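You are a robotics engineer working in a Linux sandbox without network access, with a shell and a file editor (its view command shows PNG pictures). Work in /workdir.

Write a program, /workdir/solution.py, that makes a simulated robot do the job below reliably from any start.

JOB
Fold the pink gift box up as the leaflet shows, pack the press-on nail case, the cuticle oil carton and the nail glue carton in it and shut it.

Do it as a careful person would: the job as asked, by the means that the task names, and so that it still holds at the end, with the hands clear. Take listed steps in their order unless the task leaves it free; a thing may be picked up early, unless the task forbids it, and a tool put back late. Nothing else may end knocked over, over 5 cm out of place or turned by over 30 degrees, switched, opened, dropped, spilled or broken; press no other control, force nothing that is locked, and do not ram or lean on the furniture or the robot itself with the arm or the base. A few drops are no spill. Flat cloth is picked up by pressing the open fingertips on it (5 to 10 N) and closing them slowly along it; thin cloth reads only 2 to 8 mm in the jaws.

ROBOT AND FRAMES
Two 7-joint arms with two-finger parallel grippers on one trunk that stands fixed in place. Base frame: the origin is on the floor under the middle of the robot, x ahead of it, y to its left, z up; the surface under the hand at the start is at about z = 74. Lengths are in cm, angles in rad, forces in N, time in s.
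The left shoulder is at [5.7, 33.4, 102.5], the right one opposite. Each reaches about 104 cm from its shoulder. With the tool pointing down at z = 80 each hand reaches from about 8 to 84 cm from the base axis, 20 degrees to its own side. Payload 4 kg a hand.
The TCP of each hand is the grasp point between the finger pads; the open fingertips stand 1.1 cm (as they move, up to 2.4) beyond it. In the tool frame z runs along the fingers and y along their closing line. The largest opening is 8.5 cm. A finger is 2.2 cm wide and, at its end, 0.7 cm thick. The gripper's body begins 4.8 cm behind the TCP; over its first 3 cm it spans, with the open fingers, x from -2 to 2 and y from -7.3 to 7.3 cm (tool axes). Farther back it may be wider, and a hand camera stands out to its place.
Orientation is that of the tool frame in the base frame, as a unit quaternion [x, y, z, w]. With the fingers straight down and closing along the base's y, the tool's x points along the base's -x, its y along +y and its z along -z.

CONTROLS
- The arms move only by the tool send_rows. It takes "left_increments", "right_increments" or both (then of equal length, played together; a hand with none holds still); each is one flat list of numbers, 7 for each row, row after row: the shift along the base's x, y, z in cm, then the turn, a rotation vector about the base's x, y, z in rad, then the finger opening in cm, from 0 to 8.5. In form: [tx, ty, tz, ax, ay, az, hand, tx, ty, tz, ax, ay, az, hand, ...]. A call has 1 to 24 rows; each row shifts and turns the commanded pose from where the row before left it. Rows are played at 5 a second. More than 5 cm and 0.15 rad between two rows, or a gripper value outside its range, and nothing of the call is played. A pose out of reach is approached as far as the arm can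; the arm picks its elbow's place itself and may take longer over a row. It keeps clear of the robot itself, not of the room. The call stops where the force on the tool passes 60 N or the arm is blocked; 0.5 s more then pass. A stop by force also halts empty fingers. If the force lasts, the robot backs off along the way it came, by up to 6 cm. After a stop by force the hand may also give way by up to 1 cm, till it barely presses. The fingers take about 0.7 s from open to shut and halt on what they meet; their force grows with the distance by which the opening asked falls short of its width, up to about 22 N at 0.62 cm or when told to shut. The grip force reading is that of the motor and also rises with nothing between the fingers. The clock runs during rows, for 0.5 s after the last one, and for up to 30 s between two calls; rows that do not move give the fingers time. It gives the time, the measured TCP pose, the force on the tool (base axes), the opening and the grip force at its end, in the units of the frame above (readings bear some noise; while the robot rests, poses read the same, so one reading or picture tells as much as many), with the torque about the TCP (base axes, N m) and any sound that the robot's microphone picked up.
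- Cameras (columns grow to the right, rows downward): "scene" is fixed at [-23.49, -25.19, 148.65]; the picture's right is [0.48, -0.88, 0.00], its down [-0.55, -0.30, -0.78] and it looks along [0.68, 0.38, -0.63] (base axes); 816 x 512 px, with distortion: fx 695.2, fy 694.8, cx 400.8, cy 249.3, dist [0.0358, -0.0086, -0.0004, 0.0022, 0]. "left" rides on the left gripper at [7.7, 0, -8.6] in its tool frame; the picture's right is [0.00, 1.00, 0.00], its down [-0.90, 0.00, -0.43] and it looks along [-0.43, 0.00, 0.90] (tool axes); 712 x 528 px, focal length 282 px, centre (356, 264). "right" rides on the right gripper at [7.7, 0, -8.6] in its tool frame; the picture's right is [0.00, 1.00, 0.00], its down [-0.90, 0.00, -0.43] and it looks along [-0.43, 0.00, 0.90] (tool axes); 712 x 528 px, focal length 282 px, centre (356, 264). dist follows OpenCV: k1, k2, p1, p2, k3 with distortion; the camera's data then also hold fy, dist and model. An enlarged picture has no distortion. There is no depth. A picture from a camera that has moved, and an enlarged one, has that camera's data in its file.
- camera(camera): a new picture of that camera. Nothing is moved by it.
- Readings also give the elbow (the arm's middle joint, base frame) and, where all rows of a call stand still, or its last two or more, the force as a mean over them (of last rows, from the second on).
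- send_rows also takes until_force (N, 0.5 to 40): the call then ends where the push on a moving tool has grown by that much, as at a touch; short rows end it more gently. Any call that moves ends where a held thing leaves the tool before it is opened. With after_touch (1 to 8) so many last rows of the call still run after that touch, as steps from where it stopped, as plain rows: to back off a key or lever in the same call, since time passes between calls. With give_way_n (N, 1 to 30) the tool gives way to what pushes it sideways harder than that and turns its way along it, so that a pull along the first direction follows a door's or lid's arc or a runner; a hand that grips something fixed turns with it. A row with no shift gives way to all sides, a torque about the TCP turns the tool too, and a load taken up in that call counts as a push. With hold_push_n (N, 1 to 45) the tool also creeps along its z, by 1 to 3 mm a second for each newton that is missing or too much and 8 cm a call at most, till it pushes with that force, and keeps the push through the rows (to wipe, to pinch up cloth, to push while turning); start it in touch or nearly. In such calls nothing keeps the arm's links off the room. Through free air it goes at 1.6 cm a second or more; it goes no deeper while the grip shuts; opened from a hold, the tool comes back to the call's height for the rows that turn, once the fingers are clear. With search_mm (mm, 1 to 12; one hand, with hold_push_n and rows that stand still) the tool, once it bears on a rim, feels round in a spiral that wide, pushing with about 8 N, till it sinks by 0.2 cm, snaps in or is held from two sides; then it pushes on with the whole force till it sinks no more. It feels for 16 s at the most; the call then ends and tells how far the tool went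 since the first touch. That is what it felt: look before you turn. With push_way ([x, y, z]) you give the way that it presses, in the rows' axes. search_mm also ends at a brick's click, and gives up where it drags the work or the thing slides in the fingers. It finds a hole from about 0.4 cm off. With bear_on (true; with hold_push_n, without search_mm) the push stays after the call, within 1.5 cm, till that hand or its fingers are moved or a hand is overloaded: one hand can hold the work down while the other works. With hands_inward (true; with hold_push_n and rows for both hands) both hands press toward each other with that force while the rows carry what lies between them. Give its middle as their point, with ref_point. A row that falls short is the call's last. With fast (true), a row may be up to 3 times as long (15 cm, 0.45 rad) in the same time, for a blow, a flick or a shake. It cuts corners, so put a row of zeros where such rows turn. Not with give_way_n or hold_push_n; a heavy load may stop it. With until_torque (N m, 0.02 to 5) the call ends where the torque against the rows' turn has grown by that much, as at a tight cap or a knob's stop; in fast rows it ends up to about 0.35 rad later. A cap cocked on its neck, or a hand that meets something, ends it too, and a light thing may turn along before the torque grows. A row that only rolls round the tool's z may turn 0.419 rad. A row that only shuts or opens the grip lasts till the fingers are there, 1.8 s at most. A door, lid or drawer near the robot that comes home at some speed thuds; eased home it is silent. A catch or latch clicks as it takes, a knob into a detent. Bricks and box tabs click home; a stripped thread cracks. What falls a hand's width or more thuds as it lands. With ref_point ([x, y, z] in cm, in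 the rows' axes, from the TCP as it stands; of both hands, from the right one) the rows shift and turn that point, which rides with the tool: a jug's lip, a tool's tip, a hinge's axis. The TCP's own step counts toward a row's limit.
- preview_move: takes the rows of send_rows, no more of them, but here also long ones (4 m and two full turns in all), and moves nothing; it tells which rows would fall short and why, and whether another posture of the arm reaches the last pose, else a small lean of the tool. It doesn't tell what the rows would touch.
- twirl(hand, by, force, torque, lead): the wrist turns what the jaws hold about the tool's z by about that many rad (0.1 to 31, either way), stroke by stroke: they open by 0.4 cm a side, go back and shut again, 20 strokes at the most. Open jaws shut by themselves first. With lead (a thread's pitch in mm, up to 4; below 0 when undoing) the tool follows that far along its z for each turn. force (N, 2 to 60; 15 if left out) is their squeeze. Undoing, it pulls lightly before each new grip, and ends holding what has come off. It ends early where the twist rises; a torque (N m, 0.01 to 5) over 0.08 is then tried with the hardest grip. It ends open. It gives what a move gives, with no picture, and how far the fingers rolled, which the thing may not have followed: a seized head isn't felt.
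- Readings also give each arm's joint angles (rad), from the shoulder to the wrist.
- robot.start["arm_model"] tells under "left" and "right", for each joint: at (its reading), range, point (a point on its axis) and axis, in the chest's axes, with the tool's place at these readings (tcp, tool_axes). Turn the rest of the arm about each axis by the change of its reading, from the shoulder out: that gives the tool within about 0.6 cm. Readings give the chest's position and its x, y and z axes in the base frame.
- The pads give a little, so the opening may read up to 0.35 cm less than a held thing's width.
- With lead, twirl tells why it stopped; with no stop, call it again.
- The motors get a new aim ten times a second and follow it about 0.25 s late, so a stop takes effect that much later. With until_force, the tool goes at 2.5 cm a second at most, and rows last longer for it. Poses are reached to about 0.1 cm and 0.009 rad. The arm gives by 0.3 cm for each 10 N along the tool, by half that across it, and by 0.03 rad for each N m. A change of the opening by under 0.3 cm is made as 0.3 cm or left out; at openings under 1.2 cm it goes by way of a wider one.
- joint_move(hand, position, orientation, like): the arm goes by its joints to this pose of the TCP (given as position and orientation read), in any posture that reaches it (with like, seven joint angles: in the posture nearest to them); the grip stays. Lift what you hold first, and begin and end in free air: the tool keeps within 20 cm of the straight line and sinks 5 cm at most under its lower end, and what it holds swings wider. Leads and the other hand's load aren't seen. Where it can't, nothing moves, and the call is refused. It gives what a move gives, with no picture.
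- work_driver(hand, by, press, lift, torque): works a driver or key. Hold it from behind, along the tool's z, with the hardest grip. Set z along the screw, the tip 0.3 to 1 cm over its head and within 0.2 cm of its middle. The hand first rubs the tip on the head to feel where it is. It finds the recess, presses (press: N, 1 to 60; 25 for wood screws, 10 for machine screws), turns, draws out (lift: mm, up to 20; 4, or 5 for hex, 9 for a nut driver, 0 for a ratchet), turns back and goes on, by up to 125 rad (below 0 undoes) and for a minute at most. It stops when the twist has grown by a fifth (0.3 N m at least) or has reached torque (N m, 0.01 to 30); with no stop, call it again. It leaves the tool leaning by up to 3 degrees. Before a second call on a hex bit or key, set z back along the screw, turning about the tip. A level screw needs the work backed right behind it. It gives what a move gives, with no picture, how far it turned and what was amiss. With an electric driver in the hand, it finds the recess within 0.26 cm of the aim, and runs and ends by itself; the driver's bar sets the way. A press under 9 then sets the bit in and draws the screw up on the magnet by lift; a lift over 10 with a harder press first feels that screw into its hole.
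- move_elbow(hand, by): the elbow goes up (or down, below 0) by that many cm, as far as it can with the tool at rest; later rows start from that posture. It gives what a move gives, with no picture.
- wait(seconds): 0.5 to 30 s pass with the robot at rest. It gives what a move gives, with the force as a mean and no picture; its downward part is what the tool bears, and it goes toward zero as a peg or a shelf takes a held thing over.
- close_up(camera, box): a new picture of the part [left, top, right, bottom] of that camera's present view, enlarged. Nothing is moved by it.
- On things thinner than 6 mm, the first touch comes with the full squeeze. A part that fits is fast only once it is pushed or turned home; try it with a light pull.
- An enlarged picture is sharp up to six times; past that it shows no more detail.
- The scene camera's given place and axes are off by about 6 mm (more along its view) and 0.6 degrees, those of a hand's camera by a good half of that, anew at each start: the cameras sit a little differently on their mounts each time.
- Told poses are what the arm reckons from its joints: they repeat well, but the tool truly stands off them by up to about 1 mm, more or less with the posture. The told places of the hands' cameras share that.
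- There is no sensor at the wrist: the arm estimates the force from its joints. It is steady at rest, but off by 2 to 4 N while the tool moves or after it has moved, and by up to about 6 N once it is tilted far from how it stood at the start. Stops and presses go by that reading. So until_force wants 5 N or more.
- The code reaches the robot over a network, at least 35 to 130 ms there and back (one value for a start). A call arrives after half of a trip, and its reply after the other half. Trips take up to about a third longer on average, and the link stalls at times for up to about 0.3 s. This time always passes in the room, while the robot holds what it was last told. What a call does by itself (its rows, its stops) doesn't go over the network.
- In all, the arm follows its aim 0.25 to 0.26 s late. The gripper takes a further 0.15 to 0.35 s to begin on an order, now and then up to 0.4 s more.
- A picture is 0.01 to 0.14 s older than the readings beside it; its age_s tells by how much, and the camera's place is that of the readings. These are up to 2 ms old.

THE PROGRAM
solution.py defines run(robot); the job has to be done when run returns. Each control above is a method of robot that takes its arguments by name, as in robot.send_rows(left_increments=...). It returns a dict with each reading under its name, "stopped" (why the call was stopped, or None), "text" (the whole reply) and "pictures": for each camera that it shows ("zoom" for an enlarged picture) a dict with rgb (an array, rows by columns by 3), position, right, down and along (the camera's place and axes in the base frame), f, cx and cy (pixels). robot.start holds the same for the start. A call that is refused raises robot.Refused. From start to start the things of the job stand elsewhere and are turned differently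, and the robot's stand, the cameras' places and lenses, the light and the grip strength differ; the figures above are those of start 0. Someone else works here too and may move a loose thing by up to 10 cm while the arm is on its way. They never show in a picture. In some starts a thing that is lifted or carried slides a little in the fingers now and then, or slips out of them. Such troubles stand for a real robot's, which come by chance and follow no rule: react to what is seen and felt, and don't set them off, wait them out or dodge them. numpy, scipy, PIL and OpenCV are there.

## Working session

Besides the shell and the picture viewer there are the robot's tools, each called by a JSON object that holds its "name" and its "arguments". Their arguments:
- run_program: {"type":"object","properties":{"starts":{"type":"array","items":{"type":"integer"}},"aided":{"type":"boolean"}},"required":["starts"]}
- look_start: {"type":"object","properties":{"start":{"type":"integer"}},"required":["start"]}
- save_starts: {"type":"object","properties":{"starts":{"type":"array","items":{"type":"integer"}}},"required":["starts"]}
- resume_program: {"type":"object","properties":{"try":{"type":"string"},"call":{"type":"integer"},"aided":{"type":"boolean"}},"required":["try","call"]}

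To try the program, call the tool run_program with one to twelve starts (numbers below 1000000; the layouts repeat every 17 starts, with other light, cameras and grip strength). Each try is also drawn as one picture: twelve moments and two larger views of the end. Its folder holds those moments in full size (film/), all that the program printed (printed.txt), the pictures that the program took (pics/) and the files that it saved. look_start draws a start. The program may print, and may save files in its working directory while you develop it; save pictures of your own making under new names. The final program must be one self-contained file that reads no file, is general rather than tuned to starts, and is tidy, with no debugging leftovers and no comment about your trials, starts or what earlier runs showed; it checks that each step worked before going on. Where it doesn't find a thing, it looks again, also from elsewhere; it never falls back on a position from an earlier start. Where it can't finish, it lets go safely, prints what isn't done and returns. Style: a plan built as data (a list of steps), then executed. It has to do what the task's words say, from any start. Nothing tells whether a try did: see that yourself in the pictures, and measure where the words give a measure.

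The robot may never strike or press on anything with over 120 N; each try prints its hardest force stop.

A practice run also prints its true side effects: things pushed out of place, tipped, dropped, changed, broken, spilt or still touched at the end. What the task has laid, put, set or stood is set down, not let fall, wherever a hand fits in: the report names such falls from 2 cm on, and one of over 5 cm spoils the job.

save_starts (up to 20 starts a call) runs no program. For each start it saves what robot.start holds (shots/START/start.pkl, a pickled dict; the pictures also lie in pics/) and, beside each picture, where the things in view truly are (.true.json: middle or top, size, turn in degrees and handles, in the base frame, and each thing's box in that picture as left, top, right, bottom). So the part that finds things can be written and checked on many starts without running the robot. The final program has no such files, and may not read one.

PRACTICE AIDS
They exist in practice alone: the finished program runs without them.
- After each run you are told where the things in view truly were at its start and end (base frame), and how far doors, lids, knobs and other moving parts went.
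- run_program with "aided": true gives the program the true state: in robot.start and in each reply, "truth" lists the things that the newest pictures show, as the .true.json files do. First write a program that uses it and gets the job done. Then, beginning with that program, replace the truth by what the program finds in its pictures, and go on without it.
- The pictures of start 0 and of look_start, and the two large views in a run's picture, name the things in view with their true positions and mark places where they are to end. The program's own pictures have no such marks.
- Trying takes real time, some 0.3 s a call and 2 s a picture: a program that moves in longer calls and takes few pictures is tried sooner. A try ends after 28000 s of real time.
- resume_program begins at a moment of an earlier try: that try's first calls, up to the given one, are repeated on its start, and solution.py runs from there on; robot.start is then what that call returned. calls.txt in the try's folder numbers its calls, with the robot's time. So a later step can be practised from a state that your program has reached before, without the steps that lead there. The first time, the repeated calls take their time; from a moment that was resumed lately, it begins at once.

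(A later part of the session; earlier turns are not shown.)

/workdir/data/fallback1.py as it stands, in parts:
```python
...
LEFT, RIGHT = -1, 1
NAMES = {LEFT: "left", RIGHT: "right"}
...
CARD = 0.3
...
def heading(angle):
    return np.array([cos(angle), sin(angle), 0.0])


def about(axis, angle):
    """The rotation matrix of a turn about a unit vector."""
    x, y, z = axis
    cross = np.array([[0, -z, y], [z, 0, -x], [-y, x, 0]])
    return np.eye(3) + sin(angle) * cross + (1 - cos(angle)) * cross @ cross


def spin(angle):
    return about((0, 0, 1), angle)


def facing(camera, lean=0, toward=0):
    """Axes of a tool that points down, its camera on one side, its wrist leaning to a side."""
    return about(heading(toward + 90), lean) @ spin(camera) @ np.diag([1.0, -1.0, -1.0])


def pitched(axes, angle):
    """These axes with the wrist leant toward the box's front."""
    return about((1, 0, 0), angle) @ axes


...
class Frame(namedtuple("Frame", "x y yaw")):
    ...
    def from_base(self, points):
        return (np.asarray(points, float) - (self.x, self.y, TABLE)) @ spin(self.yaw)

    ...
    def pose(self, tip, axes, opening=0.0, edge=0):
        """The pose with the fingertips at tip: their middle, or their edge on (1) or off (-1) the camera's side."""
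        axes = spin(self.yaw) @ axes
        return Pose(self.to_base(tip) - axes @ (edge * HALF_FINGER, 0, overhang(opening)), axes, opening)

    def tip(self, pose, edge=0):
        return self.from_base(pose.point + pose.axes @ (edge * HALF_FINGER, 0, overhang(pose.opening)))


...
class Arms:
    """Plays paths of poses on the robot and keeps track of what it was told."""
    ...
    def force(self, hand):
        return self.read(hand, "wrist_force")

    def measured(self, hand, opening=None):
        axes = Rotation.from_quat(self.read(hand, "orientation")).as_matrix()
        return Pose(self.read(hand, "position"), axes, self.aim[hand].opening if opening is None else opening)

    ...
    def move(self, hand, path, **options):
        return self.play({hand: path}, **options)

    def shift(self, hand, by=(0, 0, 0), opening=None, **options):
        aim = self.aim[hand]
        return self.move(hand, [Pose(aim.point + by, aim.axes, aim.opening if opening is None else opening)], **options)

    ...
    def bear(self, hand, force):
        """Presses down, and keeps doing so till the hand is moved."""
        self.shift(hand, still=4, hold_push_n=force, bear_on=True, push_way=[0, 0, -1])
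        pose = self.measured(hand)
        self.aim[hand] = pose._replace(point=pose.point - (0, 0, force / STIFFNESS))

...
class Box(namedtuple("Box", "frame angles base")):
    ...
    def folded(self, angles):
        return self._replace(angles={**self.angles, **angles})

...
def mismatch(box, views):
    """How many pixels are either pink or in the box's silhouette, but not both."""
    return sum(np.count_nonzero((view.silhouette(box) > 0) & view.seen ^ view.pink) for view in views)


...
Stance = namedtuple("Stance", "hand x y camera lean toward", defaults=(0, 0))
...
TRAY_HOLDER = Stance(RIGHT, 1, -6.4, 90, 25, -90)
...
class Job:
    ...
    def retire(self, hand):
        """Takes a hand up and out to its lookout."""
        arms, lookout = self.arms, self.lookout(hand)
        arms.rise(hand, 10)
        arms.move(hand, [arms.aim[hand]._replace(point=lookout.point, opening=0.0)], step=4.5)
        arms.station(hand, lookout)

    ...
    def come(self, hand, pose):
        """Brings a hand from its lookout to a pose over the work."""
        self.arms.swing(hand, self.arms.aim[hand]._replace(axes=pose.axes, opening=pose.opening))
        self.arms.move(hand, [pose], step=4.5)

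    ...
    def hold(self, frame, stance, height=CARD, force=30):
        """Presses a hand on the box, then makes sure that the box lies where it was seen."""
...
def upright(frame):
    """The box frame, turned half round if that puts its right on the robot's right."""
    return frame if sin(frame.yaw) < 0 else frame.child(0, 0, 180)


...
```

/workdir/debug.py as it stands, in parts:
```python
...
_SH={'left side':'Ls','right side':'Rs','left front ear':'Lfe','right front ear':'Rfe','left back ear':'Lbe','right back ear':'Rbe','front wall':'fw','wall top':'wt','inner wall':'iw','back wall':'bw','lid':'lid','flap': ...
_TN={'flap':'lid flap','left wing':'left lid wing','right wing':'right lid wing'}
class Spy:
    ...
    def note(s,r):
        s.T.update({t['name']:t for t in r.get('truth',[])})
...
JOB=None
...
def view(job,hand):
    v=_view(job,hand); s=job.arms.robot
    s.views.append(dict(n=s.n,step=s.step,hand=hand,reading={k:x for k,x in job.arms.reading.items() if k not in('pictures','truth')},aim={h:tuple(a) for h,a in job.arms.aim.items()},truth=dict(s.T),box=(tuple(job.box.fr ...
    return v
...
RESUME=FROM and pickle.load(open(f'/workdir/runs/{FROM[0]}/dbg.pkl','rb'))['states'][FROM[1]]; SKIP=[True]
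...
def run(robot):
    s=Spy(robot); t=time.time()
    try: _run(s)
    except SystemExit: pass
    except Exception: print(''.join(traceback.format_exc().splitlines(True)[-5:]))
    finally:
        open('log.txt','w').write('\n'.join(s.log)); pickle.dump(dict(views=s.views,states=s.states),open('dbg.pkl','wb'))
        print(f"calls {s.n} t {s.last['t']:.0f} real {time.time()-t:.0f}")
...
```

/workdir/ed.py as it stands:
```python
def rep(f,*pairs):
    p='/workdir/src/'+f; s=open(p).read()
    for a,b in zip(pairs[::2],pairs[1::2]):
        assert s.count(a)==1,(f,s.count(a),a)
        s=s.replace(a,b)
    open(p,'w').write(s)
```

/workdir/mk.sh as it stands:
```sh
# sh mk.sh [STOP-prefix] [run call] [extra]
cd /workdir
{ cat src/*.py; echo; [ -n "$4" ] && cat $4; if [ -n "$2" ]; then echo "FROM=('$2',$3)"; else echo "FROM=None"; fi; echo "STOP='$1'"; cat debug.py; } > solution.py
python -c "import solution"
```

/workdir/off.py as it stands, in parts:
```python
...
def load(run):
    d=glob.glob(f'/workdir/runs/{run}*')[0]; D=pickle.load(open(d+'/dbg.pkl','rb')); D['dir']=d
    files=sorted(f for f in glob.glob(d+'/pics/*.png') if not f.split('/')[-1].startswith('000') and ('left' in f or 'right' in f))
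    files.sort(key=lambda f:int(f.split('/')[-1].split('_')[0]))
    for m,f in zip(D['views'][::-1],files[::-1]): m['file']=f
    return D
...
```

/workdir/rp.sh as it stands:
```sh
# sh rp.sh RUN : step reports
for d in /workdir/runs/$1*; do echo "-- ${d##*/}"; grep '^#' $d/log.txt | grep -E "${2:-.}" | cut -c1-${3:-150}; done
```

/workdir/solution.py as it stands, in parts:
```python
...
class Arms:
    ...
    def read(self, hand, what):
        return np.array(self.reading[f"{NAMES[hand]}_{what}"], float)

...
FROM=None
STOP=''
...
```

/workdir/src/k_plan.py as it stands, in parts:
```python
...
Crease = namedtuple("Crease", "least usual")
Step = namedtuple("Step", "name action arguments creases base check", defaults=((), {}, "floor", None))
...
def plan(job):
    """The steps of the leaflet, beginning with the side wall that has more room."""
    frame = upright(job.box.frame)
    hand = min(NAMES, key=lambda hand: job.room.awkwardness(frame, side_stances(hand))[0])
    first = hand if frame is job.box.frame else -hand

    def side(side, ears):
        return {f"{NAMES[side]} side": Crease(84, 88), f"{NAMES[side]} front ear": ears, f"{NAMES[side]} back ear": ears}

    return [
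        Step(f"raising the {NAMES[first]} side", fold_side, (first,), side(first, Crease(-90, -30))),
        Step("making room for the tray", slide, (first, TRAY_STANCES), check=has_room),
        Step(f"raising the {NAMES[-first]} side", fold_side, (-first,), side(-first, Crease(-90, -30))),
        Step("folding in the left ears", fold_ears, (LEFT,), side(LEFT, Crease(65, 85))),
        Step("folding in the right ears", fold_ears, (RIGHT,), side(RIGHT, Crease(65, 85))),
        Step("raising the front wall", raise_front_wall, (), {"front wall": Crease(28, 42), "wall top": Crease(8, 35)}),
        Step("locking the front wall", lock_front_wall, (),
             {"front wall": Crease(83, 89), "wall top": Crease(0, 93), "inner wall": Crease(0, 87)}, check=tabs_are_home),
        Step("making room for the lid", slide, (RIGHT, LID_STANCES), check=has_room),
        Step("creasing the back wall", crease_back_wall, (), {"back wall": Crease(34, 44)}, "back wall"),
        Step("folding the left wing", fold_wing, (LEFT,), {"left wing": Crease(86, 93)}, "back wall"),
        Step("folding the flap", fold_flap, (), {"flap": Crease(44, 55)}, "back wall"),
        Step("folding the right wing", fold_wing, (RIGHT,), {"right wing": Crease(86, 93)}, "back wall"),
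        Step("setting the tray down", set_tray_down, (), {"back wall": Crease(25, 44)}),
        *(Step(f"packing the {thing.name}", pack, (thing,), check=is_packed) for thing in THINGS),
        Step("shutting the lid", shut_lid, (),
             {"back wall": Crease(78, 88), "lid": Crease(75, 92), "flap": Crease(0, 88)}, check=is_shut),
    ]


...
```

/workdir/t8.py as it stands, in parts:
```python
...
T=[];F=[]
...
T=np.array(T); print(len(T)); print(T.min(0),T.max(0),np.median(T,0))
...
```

View /workdir/pics/s.png

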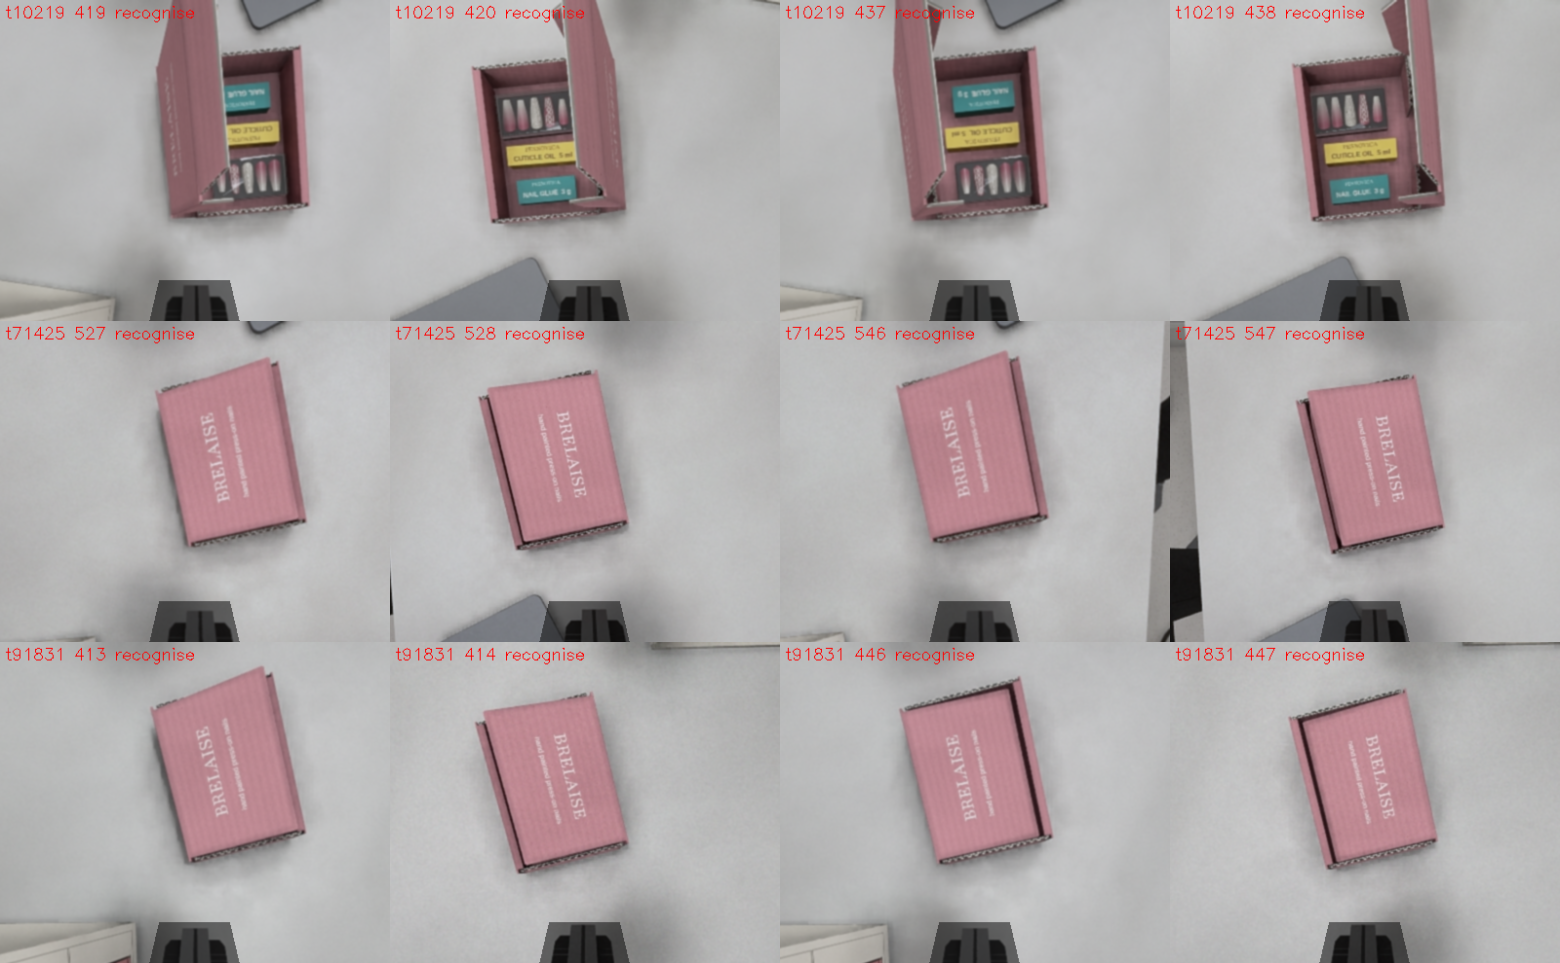

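```bash
cd /workdir && cp src/j_shut.py data/j_shut_old.py && cat > src/j_shut.py <<'E'
# ---------------------------------------------------------------- shutting

def on_lid(wall, lid, along, off=CARD / 2):
    """The y and z of a point on the lid's outer face, with the back wall and the lid at these angles."""
    def way(angle):
        return heading(angle)[:2]

    return np.array([6.15, 0.15]) + 4.29 * way(wall) + along * way(wall + lid) + off * way(wall + lid - 90)


def on_flap(lid, flap):
    """The y and z of a point on the flap's outer face, with the back wall upright."""
    return on_lid(90, lid, 11.28, 0) + 2.4 * heading(90 + lid + flap)[:2] + CARD / 2 * heading(lid + flap)[:2]


def tuck_flap(job):
    """One hand swings the lid over from behind while the other steers the flap in behind the front wall."""
    arms = job.arms
    job.hold(job.box.frame, TRAY_HOLDER, height=4.3, force=25)
    frame, wall, lid = job.box.frame, job.box.angles["back wall"], job.box.angles.get("lid", 0)

    def behind(y, z, lean=27, edge=-1):
        return frame.pose((-1.2, y, z), about((0, 1, 0), -20) @ pitched(facing(90), -lean), edge=edge)

    def upon(lid):
        return behind(*on_lid(90, lid, 4.5, 0), edge=1)

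    def before(y, z, lean=12, aside=18):
        return frame.pose((1.2, y, z), about((0, 1, 0), aside) @ pitched(facing(90), lean), edge=1)

    if wall + lid < 80:
        path = [behind(*on_lid(wall - 5, lid, 11.28) + (1, up), 0) for up in (8, -1)]
        path += [behind(*on_lid(tilt, max(lid, bend), 11.28) + (0.05, -1), 0)
                 for tilt, bend in ((60, 10), (75, 12), (88, 14)) if tilt > wall]
    else:
        path = [behind(*on_lid(wall, lid, 6, 2.5) + (2, up)) for up in (8, 0)]
        path += [behind(*on_lid(tilt, lid, 6)) for tilt in np.linspace(wall, 90, 4)]
    job.come(LEFT, path[0])
    arms.move(LEFT, path[1:2])
    arms.move(LEFT, path[2:] + [behind(*on_lid(90, bend, along, 0), lean) for bend, along, lean in (
        (25, 8, 10), (37, 7, 20), (50, 6.7, 27)) if bend > lid] + [upon(63)], step=1)
    job.holder = LEFT
    arms.move(RIGHT, [before(-5.8, 4.9, 25, 0), before(-9.5, 5.3, 25, 0), before(-9, 11.5), before(*on_flap(63, 0))])
    arms.move(RIGHT, [before(*on_flap(63, flap) - (0, down)) for flap, down in (
        (25, 0), (50, 0.3), (70, 0.9), (85, 1.25), (104, 1.25))], step=0.4)
    arms.play({LEFT: [upon(69)], RIGHT: [before(*on_flap(69, 104) - (0, 1.15))]}, step=0.3)
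    arms.move(LEFT, [upon(lid) for lid in (78, 88)], step=0.3, still=2)
    arms.move(RIGHT, [before(-7, 5.2), before(-8, 10)])
    arms.move(LEFT, [upon(lid) for lid in (100, 60)], step=0.3)


def press_lid(job):
    job.hold(job.box.frame, Stance(RIGHT, 0, -2.5, 90), height=4.3, force=20)
    job.arms.shift(RIGHT, (0, 0, 3), step=0.5)


def is_shut(job):
    """Looks at the box from the side to see whether the lid lies level with the walls."""
    job.arms.move(RIGHT, [job.box.frame.pose((19, 0, 11), facing(180, 38, 0))])
    views = [job.view(RIGHT)]
    job.retire(RIGHT)
    gaps = np.arange(0, 30, 2)
    costs = [mismatch(job.box.folded({"back wall": 88, "lid": 92 - gap}), views) for gap in gaps]
    return gaps[np.argmin(costs)] < 6


E
python - <<'E'
from ed import rep
rep('j_shut.py','''    job.hold(job.box.frame, Stance(RIGHT, 0, -2.5, 90), height=4.3, force=20)
    job.arms.shift(RIGHT, (0, 0, 3), step=0.5)
''','''    """Presses the lid down between the walls."""
    def at(height):
        return job.box.frame.pose((0, -2.5, height), facing(90))

    job.come(RIGHT, at(11))
    job.arms.move(RIGHT, [at(4.3)], step=0.6)
    job.arms.bear(RIGHT, 20)
    job.arms.move(RIGHT, [at(7)], step=0.5)
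''')
rep('k_plan.py','''        Step("shutting the lid", shut_lid, (),
             {"back wall": Crease(78, 88), "lid": Crease(75, 92), "flap": Crease(0, 88)}, check=is_shut),
''','''        Step("tucking the flap in", tuck_flap, (), {"back wall": Crease(78, 88), "lid": Crease(68, 88), "flap": Crease(0, 88)}),
        Step("pressing the lid home", press_lid, check=is_shut),
''')
E
cat > exp.py <<'E'
def pr(tag=''):
    s=JOB.arms.robot; s.note(s.r.camera(camera='scene')); F=JOB.box.frame; A=JOB.arms; T=s.T
    b=T['pink gift box']
    print(tag,' '.join(f"{_SH[k]}{T['pink gift box '+_TN.get(k,k)]['now']:.0f}" for k in ('back wall','lid','flap','left wing','right wing') if 'pink gift box '+_TN.get(k,k) in T),np.round(F.from_base(b['centre'])[:2],1),round(b['yaw']-F.yaw),*(f"{NAMES[h][0]}{np.round(F.tip(A.measured(h))[1:],1)} F{np.round(spin(-F.yaw)@A.force(h))[1:]}" for h in NAMES))
_play=Arms.play
def play(self,paths,step=3.0,*a,**o):
    r=_play(self,paths,step,*a,**o)
    if self.robot.step.startswith(('tuck','press')) and (step<=1 and 'until_force' not in o): pr()
    return r
Arms.play=play
E
for r in 10219 71425 91831; do sh rp.sh 074_start$r 'glue' 60; done; sh mk.sh '' 074_start10219 390 exp.py
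```

```text
-- 074_start10219
#391 packing the nail glue : @45,16,-83 g(9, 0) F(4, 377)
-- 074_start71425
#499 packing the nail glue : @44,16,-83 g(9, 0) F(6, 491)
-- 074_start91831
#385 packing the nail glue : @47,15,-81 g((8.9), 381) F(3, 3Traceback (most recent call last):
  File "<string>", line 1, in <module>
    import solution
  File "/workdir/solution.py", line 1371, in <module>
    RESUME=FROM and pickle.load(open(f'/workdir/runs/{FROM[0]}/dbg.pkl','rb'))['states'][FROM[1]]; SKIP=[True]
                    ~~~~~~~~~~~~~~~~~~~~~~~~~~~~~~~~~~~~~~~~~~~~~~~~~~~~~~~~~~~~~~~~~~~~^^^^^^^^^
KeyError: 390
```

```bash
cd /workdir && python - <<'E'
s=open('debug.py').read()
s=s.replace("""RESUME=FROM and pickle.load(open(f'/workdir/runs/{FROM[0]}/dbg.pkl','rb'))['states'][FROM[1]]; SKIP=[True]""","""RESUME=None; SKIP=[True]
def _when(f): return float([l for l in open(f'/workdir/runs/{f[0]}/calls.txt') if l.split()[0]==str(f[1])][0].split()[1])
_STATES={f:pickle.load(open(f'/workdir/runs/{f[0]}/dbg.pkl','rb'))['states'][f[1]] for f in FROMS}""")
s=s.replace("""    s=Spy(robot); t=time.time()
""","""    global FROM,RESUME
    if FROMS: FROM=min(FROMS,key=lambda f:abs(_when(f)-robot.start['t'])); RESUME=_STATES[FROM]
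    s=Spy(robot); t=time.time()
""")
open('debug.py','w').write(s)
open('mk.sh','w').write('''# sh mk.sh [STOP-prefix] ['run:call run:call'] [extra]
cd /workdir
{ cat src/*.py; echo; [ -n "$3" ] && cat $3; echo "FROM=None; FROMS=[(a.split(':')[0],int(a.split(':')[1])) for a in '$2'.split()]"; echo "STOP='$1'"; cat debug.py; } > solution.py
python -c "import solution"
''')
E
sh mk.sh '' '074_start10219:391 074_start71425:499 074_start91831:385' exp.py
```

```text
(no output)
```

{"name": "resume_program", "arguments": {"try": "074_start10219", "call": 391, "aided": true}}

```text
start 10219: the program ran to its end; ended at 1136 s after 148 calls; force stops 0; side effects: none; picture: runs/075_start10219/film.png
truly, at the start (base frame, cm): pink gift box middle [41.5, 17.7, 74.1], turned -85.0 degrees; press-on nail case middle [29.7, -11.3, 75.6], turned 25.0 degrees; pink gift box inside top [41.6, 17.7, 74.3], turned -85.0 degrees; cuticle oil carton middle [36.9, -7.9, 75.8], turned -65.0 degrees; nail glue carton middle [43.1, -4.9, 75.6], turned -65.0 degrees; pink gift box back wall middle [49.8, 18.5, 74.1], turned to -0.0 degrees (shut 90.0, open 0.0); order board middle [36.2, -8.2, 74.4], turned -65.0 degrees; pink gift box front wall middle [33.2, 16.9, 74.1], turned to -0.0 degrees (shut 90.0, open 0.0); pink gift box left side middle [40.5, 28.0, 74.1], turned to 0.0 degrees (shut 90.0, open 0.0); pink gift box wall top middle [30.7, 16.7, 74.1], turned to -0.0 degrees (shut 90.0, open 0.0); pink gift box right side middle [42.4, 7.4, 74.1], turned to 0.0 degrees (shut 90.0, open 0.0); pink gift box left back ear middle [48.7, 28.7, 74.1], turned to 0.0 degrees (shut 90.0, open 0.0); pink gift box left front ear middle [32.0, 27.2, 74.1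], turned to -0.0 degrees (shut 90.0, open 0.0); pink gift box right back ear middle [50.6, 8.2, 74.1], turned to 0.0 degrees (shut 90.0, open 0.0); pink gift box inner wall middle [28.3, 16.5, 74.1], turned to -0.0 degrees (shut 90.0, open 0.0); pink gift box right front ear middle [33.9, 6.7, 74.1], turned to -0.0 degrees (shut 90.0, open 0.0)
truly, at the end (base frame, cm): pink gift box middle [48.6, 17.7, 74.1], turned -79.0 degrees; press-on nail case middle [47.0, 21.7, 75.1], turned 102.0 degrees; pink gift box inside top [48.8, 17.7, 74.3], turned -79.0 degrees; cuticle oil carton middle [48.6, 17.0, 75.3], turned 11.0 degrees; nail glue carton middle [49.2, 12.9, 75.1], turned 12.0 degrees; pink gift box lid flap middle [53.6, 18.7, 90.0], turned to 0.1 degrees (shut 90.0, open 0.0); pink gift box left lid wing middle [52.6, 26.3, 82.8], turned to 92.3 degrees (shut 90.0, open 0.0); pink gift box right lid wing middle [55.6, 11.3, 82.8], turned to 89.3 degrees (shut 90.0, open 0.0); pink gift box lid middle [55.7, 19.1, 83.0], turned to 54.7 degrees (shut 90.0, open 0.0); pink gift box right side middle [50.2, 9.7, 76.3], turned to 89.7 degrees (shut 90.0, open 0.0); pink gift box left side middle [47.0, 25.7, 76.3], turned to 90.4 degrees (shut 90.0, open 0.0); pink gift box left back ear middle [53.3, 24.5, 76.3], turned to 87.1 degrees (shut 90.0, open 0.0); pink gift box wall top middle [42.8, 16.6, 78.5], turned to 89.6 degrees (shut 90.0, open 0.0); pink gift box right back ear middle [55.6, 13.3, 76.3], turned to 86.6 degrees (shut 90.0, open 0.0); pink gift box inner wall middle [43.2, 16.6, 76.3], turned to 89.4 degrees (shut 90.0, open 0.0); pink gift box front wall middle [42.5, 16.5, 76.3], turned to 89.3 degrees (shut 90.0, open 0.0)
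truly, parts that move: pink gift box back wall turns from 90 (shut) to 0 (open) degrees: -0 at the start, -0.2 to 90.6 on the way, 77.7 at the end; pink gift box front wall turns from 90 (shut) to 0 (open) degrees: -0 at the start, -0 to 90.7 on the way, 89.3 at the end; pink gift box left side turns from 90 (shut) to 0 (open) degrees: 0 at the start, 0 to 160.1 on the way, 90.4 at the end; pink gift box wall top turns from 90 (shut) to 0 (open) degrees: -0 at the start, -0 to 93.8 on the way, 89.6 at the end; pink gift box right side turns from 90 (shut) to 0 (open) degrees: 0 at the start, 0 to 157.6 on the way, 89.7 at the end; pink gift box left back ear turns from 90 (shut) to 0 (open) degrees: 0 at the start, -76.5 to 148.3 on the way, 87.1 at the end; pink gift box left front ear turns from 90 (shut) to 0 (open) degrees: -0 at the start, -76.5 to 145.2 on the way, 90 at the end; pink gift box right back ear turns from 90 (shut) to 0 (open) degrees: 0 at the start, -68.3 to 147.5 on the way, 86.6 at the end
 flap66 Lw94 Rw92 [-0.4  1.6] 3 l[1.  6.5] F[3. 2.] r[-6.1  4.6] F[0. 1.]
 bw91 lid86 flap30 Lw94 Rw92 [-0.4  1.5] 3 l[0.8 5.5] F[ 1. 11.] r[-6.1  4.6] F[1. 1.]
 bw85 lid75 flap17 Lw94 Rw92 [-0.4  1.5] 3 l[1.3 7.2] F[-0. -1.] r[-9.3  9.6] F[1. 1.]
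tucking the flap in: not done yet
 bw85 lid71 flap18 Lw93 Rw91 [-0.8  0.1] 0 l[1.3 7.1] F[5. 4.] r[-6.3  4.4] F[-6. 25.]
 bw86 lid85 flap32 Lw93 Rw91 [-1.   1.4] 2 l[1.2 6.9] F[2. 2.] r[-5.8  5.6] F[-1.  2.]
 bw87 lid88 flap32 Lw93 Rw91 [-1.   1.4] 2 l[1.  6.5] F[3. 1.] r[-6.1  4.6] F[-0.  2.]
 bw87 lid90 flap14 Lw93 Rw91 [-1.   1.4] 2 l[0.8 5.4] F[2. 9.] r[-6.1  4.7] F[-0.  3.]
 bw85 lid76 flap-0 Lw93 Rw91 [-1.   1.5] 2 l[1.4 7.2] F[ 0. -0.] r[-9.2  9.7] F[-1.  1.]
tucking the flap in: not done yet
 bw85 lid75 flap1 Lw93 Rw90 [-0.2  0.1] -1 l[1.2 6.9] F[1. 2.] r[-6.3  4.4] F[-6. 25.]
 bw87 lid88 flap13 Lw93 Rw90 [-0.2  0.2] -1 l[1.2 6.8] F[1. 1.] r[-5.9  5.7] F[-1.  3.]
 bw87 lid90 flap13 Lw93 Rw90 [-0.3  0.2] -1 l[0.9 6.6] F[-0.  1.] r[-6.   4.9] F[0. 5.]
 bw87 lid90 flap12 Lw93 Rw90 [-0.3  0.2] -1 l[0.7 5.3] F[-0. 10.] r[-6.   4.9] F[0. 5.]
 bw84 lid72 flap-0 Lw92 Rw90 [-0.2  0.3] -1 l[1.3 7.2] F[ 3. -2.] r[-9.3  9.6] F[-1.  0.]
tucking the flap in: not done yet
 bw85 lid74 flap0 Lw92 Rw90 [-0.8  0.1] 0 l[1.1 7. ] F[3. 2.] r[-6.2  4.4] F[-3. 25.]
 bw87 lid88 flap13 Lw92 Rw90 [-0.8  0.2] 0 l[1.1 6.9] F[2. 0.] r[-5.9  5.6] F[-1.  2.]
 bw87 lid90 flap13 Lw92 Rw90 [-0.8  0.2] 0 l[0.9 6.5] F[1. 2.] r[-6.1  4.9] F[-1.  8.]
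 bw87 lid90 flap12 Lw92 Rw90 [-0.8  0.2] 0 l[0.7 5.3] F[2. 9.] r[-6.1  4.9] F[-0.  8.]
 bw84 lid72 flap-1 Lw92 Rw90 [-0.8  0.3] 0 l[1.2 7.2] F[-1. -1.] r[-9.3  9.6] F[-1.  1.]
tucking the flap in: not done yet
 bw85 lid73 flap0 Lw92 Rw89 [-0.2  0.1] 0 l[1.1 7.1] F[2. 2.] r[-6.2  4.4] F[-4. 25.]
 bw87 lid88 flap12 Lw92 Rw89 [-0.2  0.2] 0 l[1.1 7. ] F[0. 4.] r[-5.8  5.6] F[-1.  2.]
 bw88 lid90 flap13 Lw92 Rw89 [-0.2  0.2] 0 l[0.9 6.6] F[1. 2.] r[-5.9  5. ] F[1. 7.]
 bw88 lid90 flap13 Lw92 Rw89 [-0.2  0.2] 0 l[0.7 5.3] F[-0.  6.] r[-5.9  4.9] F[1. 7.]
 bw84 lid72 flap-1 Lw92 Rw89 [-0.1  0.3] 0 l[1.3 7.2] F[ 3. -0.] r[-9.3  9.6] F[-2.  2.]
tucking the flap in: not done yet
#514 tucking the flap in: Ls=90/91 Rs=90/89 Lfe=90/80 Rfe=90/84 Lbe=87/89 Rbe=87/88 fw=89/89 wt=90/81 iw=89/87 bw=78/52 lid=55/54 flap=0/2 Lw=92/94 Rw=89/94 err[0.   0.08]-1 @49,18,-78 g((2.2), 431) F(28, 423)
Giving up: tucking the flap in did not work.
Not done: tucking the flap in, pressing the lid home
calls 514 t 1136 real 248
```

```bash
cd /workdir && head -3 runs/075_start10219/printed.txt; python - <<'E'
from ed import rep
rep('j_shut.py','''    def upon(lid):
        return behind(*on_lid(90, lid, 4.5, 0), edge=1)
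''','''    def upon(lid, along):
        return behind(*on_lid(90, lid, along, 0), edge=1)
''','''        (25, 8, 10), (37, 7, 20), (50, 6.7, 27)) if bend > lid] + [upon(63)], step=1)
    job.holder = LEFT
''','''        (22, 7, 10), (32, 4, 20), (45, 2.6, 27)) if bend > lid] + [upon(63, 0.3)], step=1)
    arms.bear(LEFT, 20)
    job.holder = LEFT
''','''    arms.play({LEFT: [upon(69)], RIGHT: [before(*on_flap(69, 104) - (0, 1.15))]}, step=0.3)
    arms.move(LEFT, [upon(lid) for lid in (78, 88)], step=0.3, still=2)
    arms.move(RIGHT, [before(-7, 5.2), before(-8, 10)])
    arms.move(LEFT, [upon(lid) for lid in (100, 60)], step=0.3)
''','''    arms.move(RIGHT, [before(-4.8, 5.1)], step=0.3)
    arms.bear(RIGHT, 20)
    arms.move(LEFT, [upon(*stage) for stage in ((65, 1), (68, 4.5), (78, 4.5), (88, 4.5))], step=0.4, still=2)
    arms.move(RIGHT, [before(-5.2, 5.4), before(-7, 5.6), before(-8, 10)])
    arms.move(LEFT, [upon(lid, 4.5) for lid in (100, 60)], step=0.3)
''')
E
echo "ATTEMPTS=1" >> exp.py; sh mk.sh '' '074_start10219:391 074_start71425:499 074_start91831:385' exp.py
```

```text
 bw91 lid62 flap55 Lw94 Rw92 [-0.1  0.1] 0 l[1.4 7.1] F[3. 6.] r[-6.3  4.3] F[-4. 23.]
 bw89 lid74 flap68 Lw94 Rw92 [-0.4  1.6] 3 l[1.3 7. ] F[2. 2.] r[-5.8  5.6] F[-2.  2.]
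 bw90 lid77 flap66 Lw94 Rw92 [-0.4  1.6] 3 l[1.  6.5] F[3. 2.] r[-6.1  4.6] F[0. 1.]
```

{"name": "resume_program", "arguments": {"try": "074_start10219", "call": 391, "aided": true}}

```text
start 10219: the program ran to its end; ended at 954 s after 54 calls; force stops 0; side effects: none; picture: runs/076_start10219/film.png
truly, at the start (base frame, cm): pink gift box middle [41.5, 17.7, 74.1], turned -85.0 degrees; press-on nail case middle [29.7, -11.3, 75.6], turned 25.0 degrees; pink gift box inside top [41.6, 17.7, 74.3], turned -85.0 degrees; cuticle oil carton middle [36.9, -7.9, 75.8], turned -65.0 degrees; nail glue carton middle [43.1, -4.9, 75.6], turned -65.0 degrees; pink gift box back wall middle [49.8, 18.5, 74.1], turned to -0.0 degrees (shut 90.0, open 0.0); order board middle [36.2, -8.2, 74.4], turned -65.0 degrees; pink gift box front wall middle [33.2, 16.9, 74.1], turned to -0.0 degrees (shut 90.0, open 0.0); pink gift box left side middle [40.5, 28.0, 74.1], turned to 0.0 degrees (shut 90.0, open 0.0); pink gift box wall top middle [30.7, 16.7, 74.1], turned to -0.0 degrees (shut 90.0, open 0.0); pink gift box right side middle [42.4, 7.4, 74.1], turned to 0.0 degrees (shut 90.0, open 0.0); pink gift box left back ear middle [48.7, 28.7, 74.1], turned to 0.0 degrees (shut 90.0, open 0.0); pink gift box left front ear middle [32.0, 27.2, 74.1], turned to -0.0 degrees (shut 90.0, open 0.0); pink gift box right back ear middle [50.6, 8.2, 74.1], turned to 0.0 degrees (shut 90.0, open 0.0); pink gift box inner wall middle [28.3, 16.5, 74.1], turned to -0.0 degrees (shut 90.0, open 0.0); pink gift box right front ear middle [33.9, 6.7, 74.1], turned to -0.0 degrees (shut 90.0, open 0.0)
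truly, at the end (base frame, cm): pink gift box middle [44.9, 16.4, 74.1], turned -84.0 degrees; pink gift box inside top [45.1, 16.4, 74.3], turned -84.0 degrees; pink gift box left lid wing middle [44.6, 24.0, 76.5], turned to 93.0 degrees (shut 90.0, open 0.0); pink gift box left side middle [44.0, 24.5, 76.3], turned to 90.5 degrees (shut 90.0, open 0.0); pink gift box right lid wing middle [46.3, 8.8, 76.5], turned to 92.0 degrees (shut 90.0, open 0.0); pink gift box right side middle [45.8, 8.3, 76.3], turned to 89.8 degrees (shut 90.0, open 0.0); pink gift box lid middle [45.6, 16.5, 78.1], turned to 96.0 degrees (shut 90.0, open 0.0); pink gift box wall top middle [39.1, 15.7, 78.4], turned to 90.8 degrees (shut 90.0, open 0.0); pink gift box inner wall middle [39.5, 15.8, 76.3], turned to 88.5 degrees (shut 90.0, open 0.0); pink gift box back wall middle [51.1, 17.1, 76.3], turned to 87.3 degrees (shut 90.0, open 0.0); pink gift box front wall middle [38.7, 15.7, 76.3], turned to 89.3 degrees (shut 90.0, open 0.0); pink gift box lid flap middle [39.9, 15.8, 76.1], turned to 83.2 degrees (shut 90.0, open 0.0); order board middle [36.2, -8.2, 74.4], turned -65.0 degrees; gift box leaflet middle [73.0, 54.7, 87.3], turned -99.0 degrees
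truly, parts that move: pink gift box back wall turns from 90 (shut) to 0 (open) degrees: -0 at the start, -0 to 90.6 on the way, 87.3 at the end; pink gift box front wall turns from 90 (shut) to 0 (open) degrees: -0 at the start, -0 to 90.6 on the way, 89.3 at the end; pink gift box left side turns from 90 (shut) to 0 (open) degrees: 0 at the start, 0 to 90.5 on the way, 90.5 at the end; pink gift box wall top turns from 90 (shut) to 0 (open) degrees: -0 at the start, -0 to 91.3 on the way, 90.8 at the end; pink gift box right side turns from 90 (shut) to 0 (open) degrees: 0 at the start, 0 to 89.9 on the way, 89.8 at the end; pink gift box left back ear turns from 90 (shut) to 0 (open) degrees: 0 at the start, 0 to 90.1 on the way, 89.4 at the end; pink gift box left front ear turns from 90 (shut) to 0 (open) degrees: -0 at the start, -0 to -0 on the way, -0 at the end; pink gift box right back ear turns from 90 (shut) to 0 (open) degrees: 0 at the start, 0 to 90.1 on the way, 89.3 at the end
 bw91 lid62 flap56 Lw94 Rw92 [-0.1  0. ] 0 l[5.  5.3] F[6. 6.] r[-6.3  4.3] F[-4. 24.]
 bw85 lid77 flap89 Lw93 Rw92 [-0.1  0.1] 0 l[5.3 5.1] F[ 5. 18.] r[-6.   5.6] F[-3.  2.]
 bw85 lid78 flap90 Lw93 Rw92 [-0.1  0.1] 0 l[5.3 5.1] F[ 5. 20.] r[-6.1  4.9] F[-5.  4.]
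 bw89 lid93 flap86 Lw93 Rw92 [-0.2  0.1] 0 l[0.6 5. ] F[2. 1.] r[-6.   4.5] F[-7. 20.]
 bw87 lid96 flap83 Lw93 Rw92 [-0.2  0.1] 0 l[1.2 7.1] F[ 3. -0.] r[-9.1  9.7] F[0. 0.]
#420 tucking the flap in: Ls=90/91 Rs=90/89 Lfe~80 Rfe~84 Lbe=89/89 Rbe=89/88 fw=89/89 wt=91/81 iw=88/87 bw=87/86 lid=96/92 flap=83/88 Lw=93/94 Rw=92/94 err[-0.17  0.08]-1 @45,16,-83 g((2.9), 410) F(29, 398)
 bw87 lid96 flap83 Lw93 Rw92 [-0.2  0.1] -1 l[ 7.1 22. ] F[ 1. -1.] r[-2.4  4.3] F[-0.  2.]
 bw87 lid96 flap83 Lw93 Rw92 [-0.2  0.1] -1 l[ 7.1 22. ] F[ 2. -0.] r[-2.6  6.7] F[-1.  1.]
#438 pressing the lid home: err[-0.1  0.1]-1 @45,16,-83 g((6.2), 423) F(20, 424)
The box is folded, packed and shut.
calls 438 t 954 real 73
```

```bash
cd /workdir; wc -l src/*.py; cat src/a_base.py src/b_arms.py
```

```text
  117 src/a_base.py
  128 src/b_arms.py
   68 src/c_model.py
  192 src/d_sight.py
  108 src/e_room.py
   24 src/f_stances.py
  131 src/g_job.py
  242 src/h_fold.py
  118 src/i_pack.py
   74 src/j_shut.py
   72 src/k_plan.py
 1274 total
"""Fold the pink mailer box as its leaflet shows, pack three things in it and shut it.

Lengths are in cm, angles in degrees and forces in N. The box frame lies on the table under the
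middle of the box's floor, with x to the box's right and y toward its lid.
"""
import math
import re
from collections import Counter, namedtuple
from contextlib import contextmanager

import cv2
import numpy as np
from scipy.optimize import least_squares, minimize
from scipy.spatial.transform import Rotation

LEFT, RIGHT = -1, 1
NAMES = {LEFT: "left", RIGHT: "right"}
TABLE = 74.0
CARD = 0.3
HALF_FINGER = 1.1
STIFFNESS = 20.0


class Trouble(Exception):
    """A step did not go as it should."""


# ---------------------------------------------------------------- geometry

Pose = namedtuple("Pose", "point axes opening")


def sin(angle):
    return np.sin(np.radians(angle))


def cos(angle):
    return np.cos(np.radians(angle))


def wrap(angle, period=360):
    return (angle + period / 2) % period - period / 2


def heading(angle):
    return np.array([cos(angle), sin(angle), 0.0])


def about(axis, angle):
    """The rotation matrix of a turn about a unit vector."""
    x, y, z = axis
    cross = np.array([[0, -z, y], [z, 0, -x], [-y, x, 0]])
    return np.eye(3) + sin(angle) * cross + (1 - cos(angle)) * cross @ cross


def spin(angle):
    return about((0, 0, 1), angle)


def facing(camera, lean=0, toward=0):
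    """Axes of a tool that points down, its camera on one side, its wrist leaning to a side."""
    return about(heading(toward + 90), lean) @ spin(camera) @ np.diag([1.0, -1.0, -1.0])


def pitched(axes, angle):
    """These axes with the wrist leant toward the box's front."""
    return about((1, 0, 0), angle) @ axes


def overhang(opening):
    """How far the fingertips stand beyond the TCP."""
    return math.sqrt(5.72 ** 2 - (opening / 2 - 0.6) ** 2) - 3.31


def bearing(hand, x, y):
    """The direction and the distance of a place from a hand's shoulder."""
    dx, dy = x - 5.7, y + 33.4 * hand
    return np.degrees(np.arctan2(dy, dx)), np.hypot(dx, dy)


def wrist(pose):
    return pose.point - 30 * pose.axes[:, 2]


def roll(hand, pose):
    """How far the camera is turned from the direction in which the arm reaches out."""
    return wrap(math.degrees(math.atan2(pose.axes[1, 0], pose.axes[0, 0])) - bearing(hand, *wrist(pose)[:2])[0])


def outward(side):
    return 90 - 90 * side


class Frame(namedtuple("Frame", "x y yaw")):
    """A frame that lies on the table."""

    def to_base(self, points):
        return np.asarray(points, float) @ spin(self.yaw).T + (self.x, self.y, TABLE)

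    def from_base(self, points):
        return (np.asarray(points, float) - (self.x, self.y, TABLE)) @ spin(self.yaw)

    def child(self, x, y, yaw=0):
        return Frame(*self.to_base((x, y, 0))[:2], self.yaw + yaw)

    def pose(self, tip, axes, opening=0.0, edge=0):
        """The pose with the fingertips at tip: their middle, or their edge on (1) or off (-1) the camera's side."""
        axes = spin(self.yaw) @ axes
        return Pose(self.to_base(tip) - axes @ (edge * HALF_FINGER, 0, overhang(opening)), axes, opening)

    def tip(self, pose, edge=0):
        return self.from_base(pose.point + pose.axes @ (edge * HALF_FINGER, 0, overhang(pose.opening)))


BASE = Frame(0, 0, 0)


# ---------------------------------------------------------------- the arms

class Arms:
    """Plays paths of poses on the robot and keeps track of what it was told."""

    def __init__(self, robot):
        self.robot = robot
        self.reading = robot.start
        self.clicks = 0
        self.aim = {hand: self.measured(hand, min(8.5, max(0.0, self.width(hand)))) for hand in NAMES}

    def read(self, hand, what):
        return np.array(self.reading[f"{NAMES[hand]}_{what}"], float)

    def width(self, hand):
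        return float(self.read(hand, "grip_width"))

    def holds(self, hand):
        return self.width(hand) > self.aim[hand].opening + 0.1

    def force(self, hand):
        return self.read(hand, "wrist_force")

    def measured(self, hand, opening=None):
        axes = Rotation.from_quat(self.read(hand, "orientation")).as_matrix()
        return Pose(self.read(hand, "position"), axes, self.aim[hand].opening if opening is None else opening)

    def rows(self, paths, step, still):
        """The rows for each hand's path, and for each row the number of the pose that it leads to."""
        rows, goals = {hand: [] for hand in paths}, []
        for index, poses in enumerate(zip(*paths.values())):
            legs = {}
            for hand, end in zip(paths, poses):
                turn = Rotation.from_matrix(end.axes @ self.aim[hand].axes.T).as_rotvec()
                legs[hand] = np.r_[end.point - self.aim[hand].point, turn]
                self.aim[hand] = end
            count = math.ceil(max(max(np.linalg.norm(leg[:3]) / step, np.linalg.norm(leg[3:]) / 0.14, 0.5)
                                  for leg in legs.values()) - 1e-6)
            goals += [index] * count
            for hand, leg in legs.items():
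                rows[hand] += [[*(leg / count), self.aim[hand].opening]] * count
        rows = {hand: np.array(rows[hand] + [[0] * 6 + [self.aim[hand].opening]] * still) for hand in paths}
        return rows, goals + goals[-1:] * still

    def play(self, paths, step=3.0, still=0, **options):
        """Moves the hands along their paths, and goes on where only something slid off the fingers.

        Tells whether a touch that was asked for ended the move."""
        rows, goals = self.rows(paths, step, still)
        for first in range(0, len(goals), 24):
            part = {f"{NAMES[hand]}_increments": rows[hand][first:first + 24].ravel().tolist() for hand in rows}
            self.reading = self.robot.send_rows(**part, **options)
            self.clicks += self.reading["text"].count("click")
            stop = self.reading["stopped"]
            if stop or "out of reach" in self.reading["text"]:
                self.aim.update({hand: self.measured(hand) for hand in rows})
                slip = re.search(r"row (\d+).*left the tool", stop or "")
                if slip:
                    goal = goals[min(first + int(slip[1]), len(goals)) - 1]
                    return self.play({hand: path[goal:] for hand, path in paths.items()}, step, still, **options)
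                if stop and "until_force" in options:
                    return True
                raise Trouble(stop or "a pose was out of reach")
        return False

    def move(self, hand, path, **options):
        return self.play({hand: path}, **options)

    def shift(self, hand, by=(0, 0, 0), opening=None, **options):
        aim = self.aim[hand]
        return self.move(hand, [Pose(aim.point + by, aim.axes, aim.opening if opening is None else opening)], **options)

    def rise(self, hand, height, **options):
        """Goes straight up till the fingertips are that high over the table."""
        self.shift(hand, (0, 0, max(0.0, height - BASE.tip(self.aim[hand])[2])), **options)

    def feel(self, hand, pose, step=0.25):
        """Creeps toward a pose and tells whether something was met on the way."""
        return self.move(hand, [pose], step=step, until_force=6)

    def swing(self, hand, pose):
        """Goes through free air to a pose, the camera passing round by the front."""
        start = self.aim[hand]
        middle = (start.point + pose.point) / 2
        camera = bearing(hand, *middle[:2])[0] + (roll(hand, start) + roll(hand, pose)) / 2
        via = [Pose(middle, facing(camera), pose.opening)] if abs(roll(hand, start) - roll(hand, pose)) > 120 else []
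        self.move(hand, via + [pose], step=4.5)

    def bear(self, hand, force):
        """Presses down, and keeps doing so till the hand is moved."""
        self.shift(hand, still=4, hold_push_n=force, bear_on=True, push_way=[0, 0, -1])
        pose = self.measured(hand)
        self.aim[hand] = pose._replace(point=pose.point - (0, 0, force / STIFFNESS))

    def let_go(self, hand):
        """Sets down and releases whatever the fingers hold."""
        if self.holds(hand):
            aim = self.aim[hand]
            self.feel(hand, aim._replace(point=aim.point - (0, 0, BASE.tip(aim)[2])), step=0.35)
            self.shift(hand, opening=min(8.5, self.width(hand) + 1), still=3)

    def wait(self, seconds):
        self.reading = self.robot.wait(seconds=seconds)

    def station(self, hand, pose):
        """Goes through free air to a pose, in a posture that leaves the wrist room to roll."""
        way = bearing(hand, *wrist(pose)[:2])[0]
        last = hand * math.radians(roll(hand, pose))
        elbow = np.interp(last, (-2.5, -1.9), (0.0, -0.3))
        like = [hand * math.radians(way) - elbow, 0.7, elbow, 1.5, -0.6 * elbow, 1.0, last + 0.8 * elbow]
        try:
            self.reading = self.robot.joint_move(
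                hand=NAMES[hand], position=pose.point.tolist(), like=np.clip(like, -3, 3).tolist(),
                orientation=Rotation.from_matrix(pose.axes).as_quat().tolist())
        except self.robot.Refused:
            self.swing(hand, pose)
            return
        if self.reading["stopped"]:
            self.aim[hand] = self.measured(hand)
            raise Trouble(self.reading["stopped"])
        self.aim[hand] = pose._replace(opening=self.aim[hand].opening)
        if pose.opening != self.aim[hand].opening:
            self.move(hand, [pose], still=2)

    def picture(self, hand):
        return self.robot.camera(camera=NAMES[hand])["pictures"][NAMES[hand]]
```

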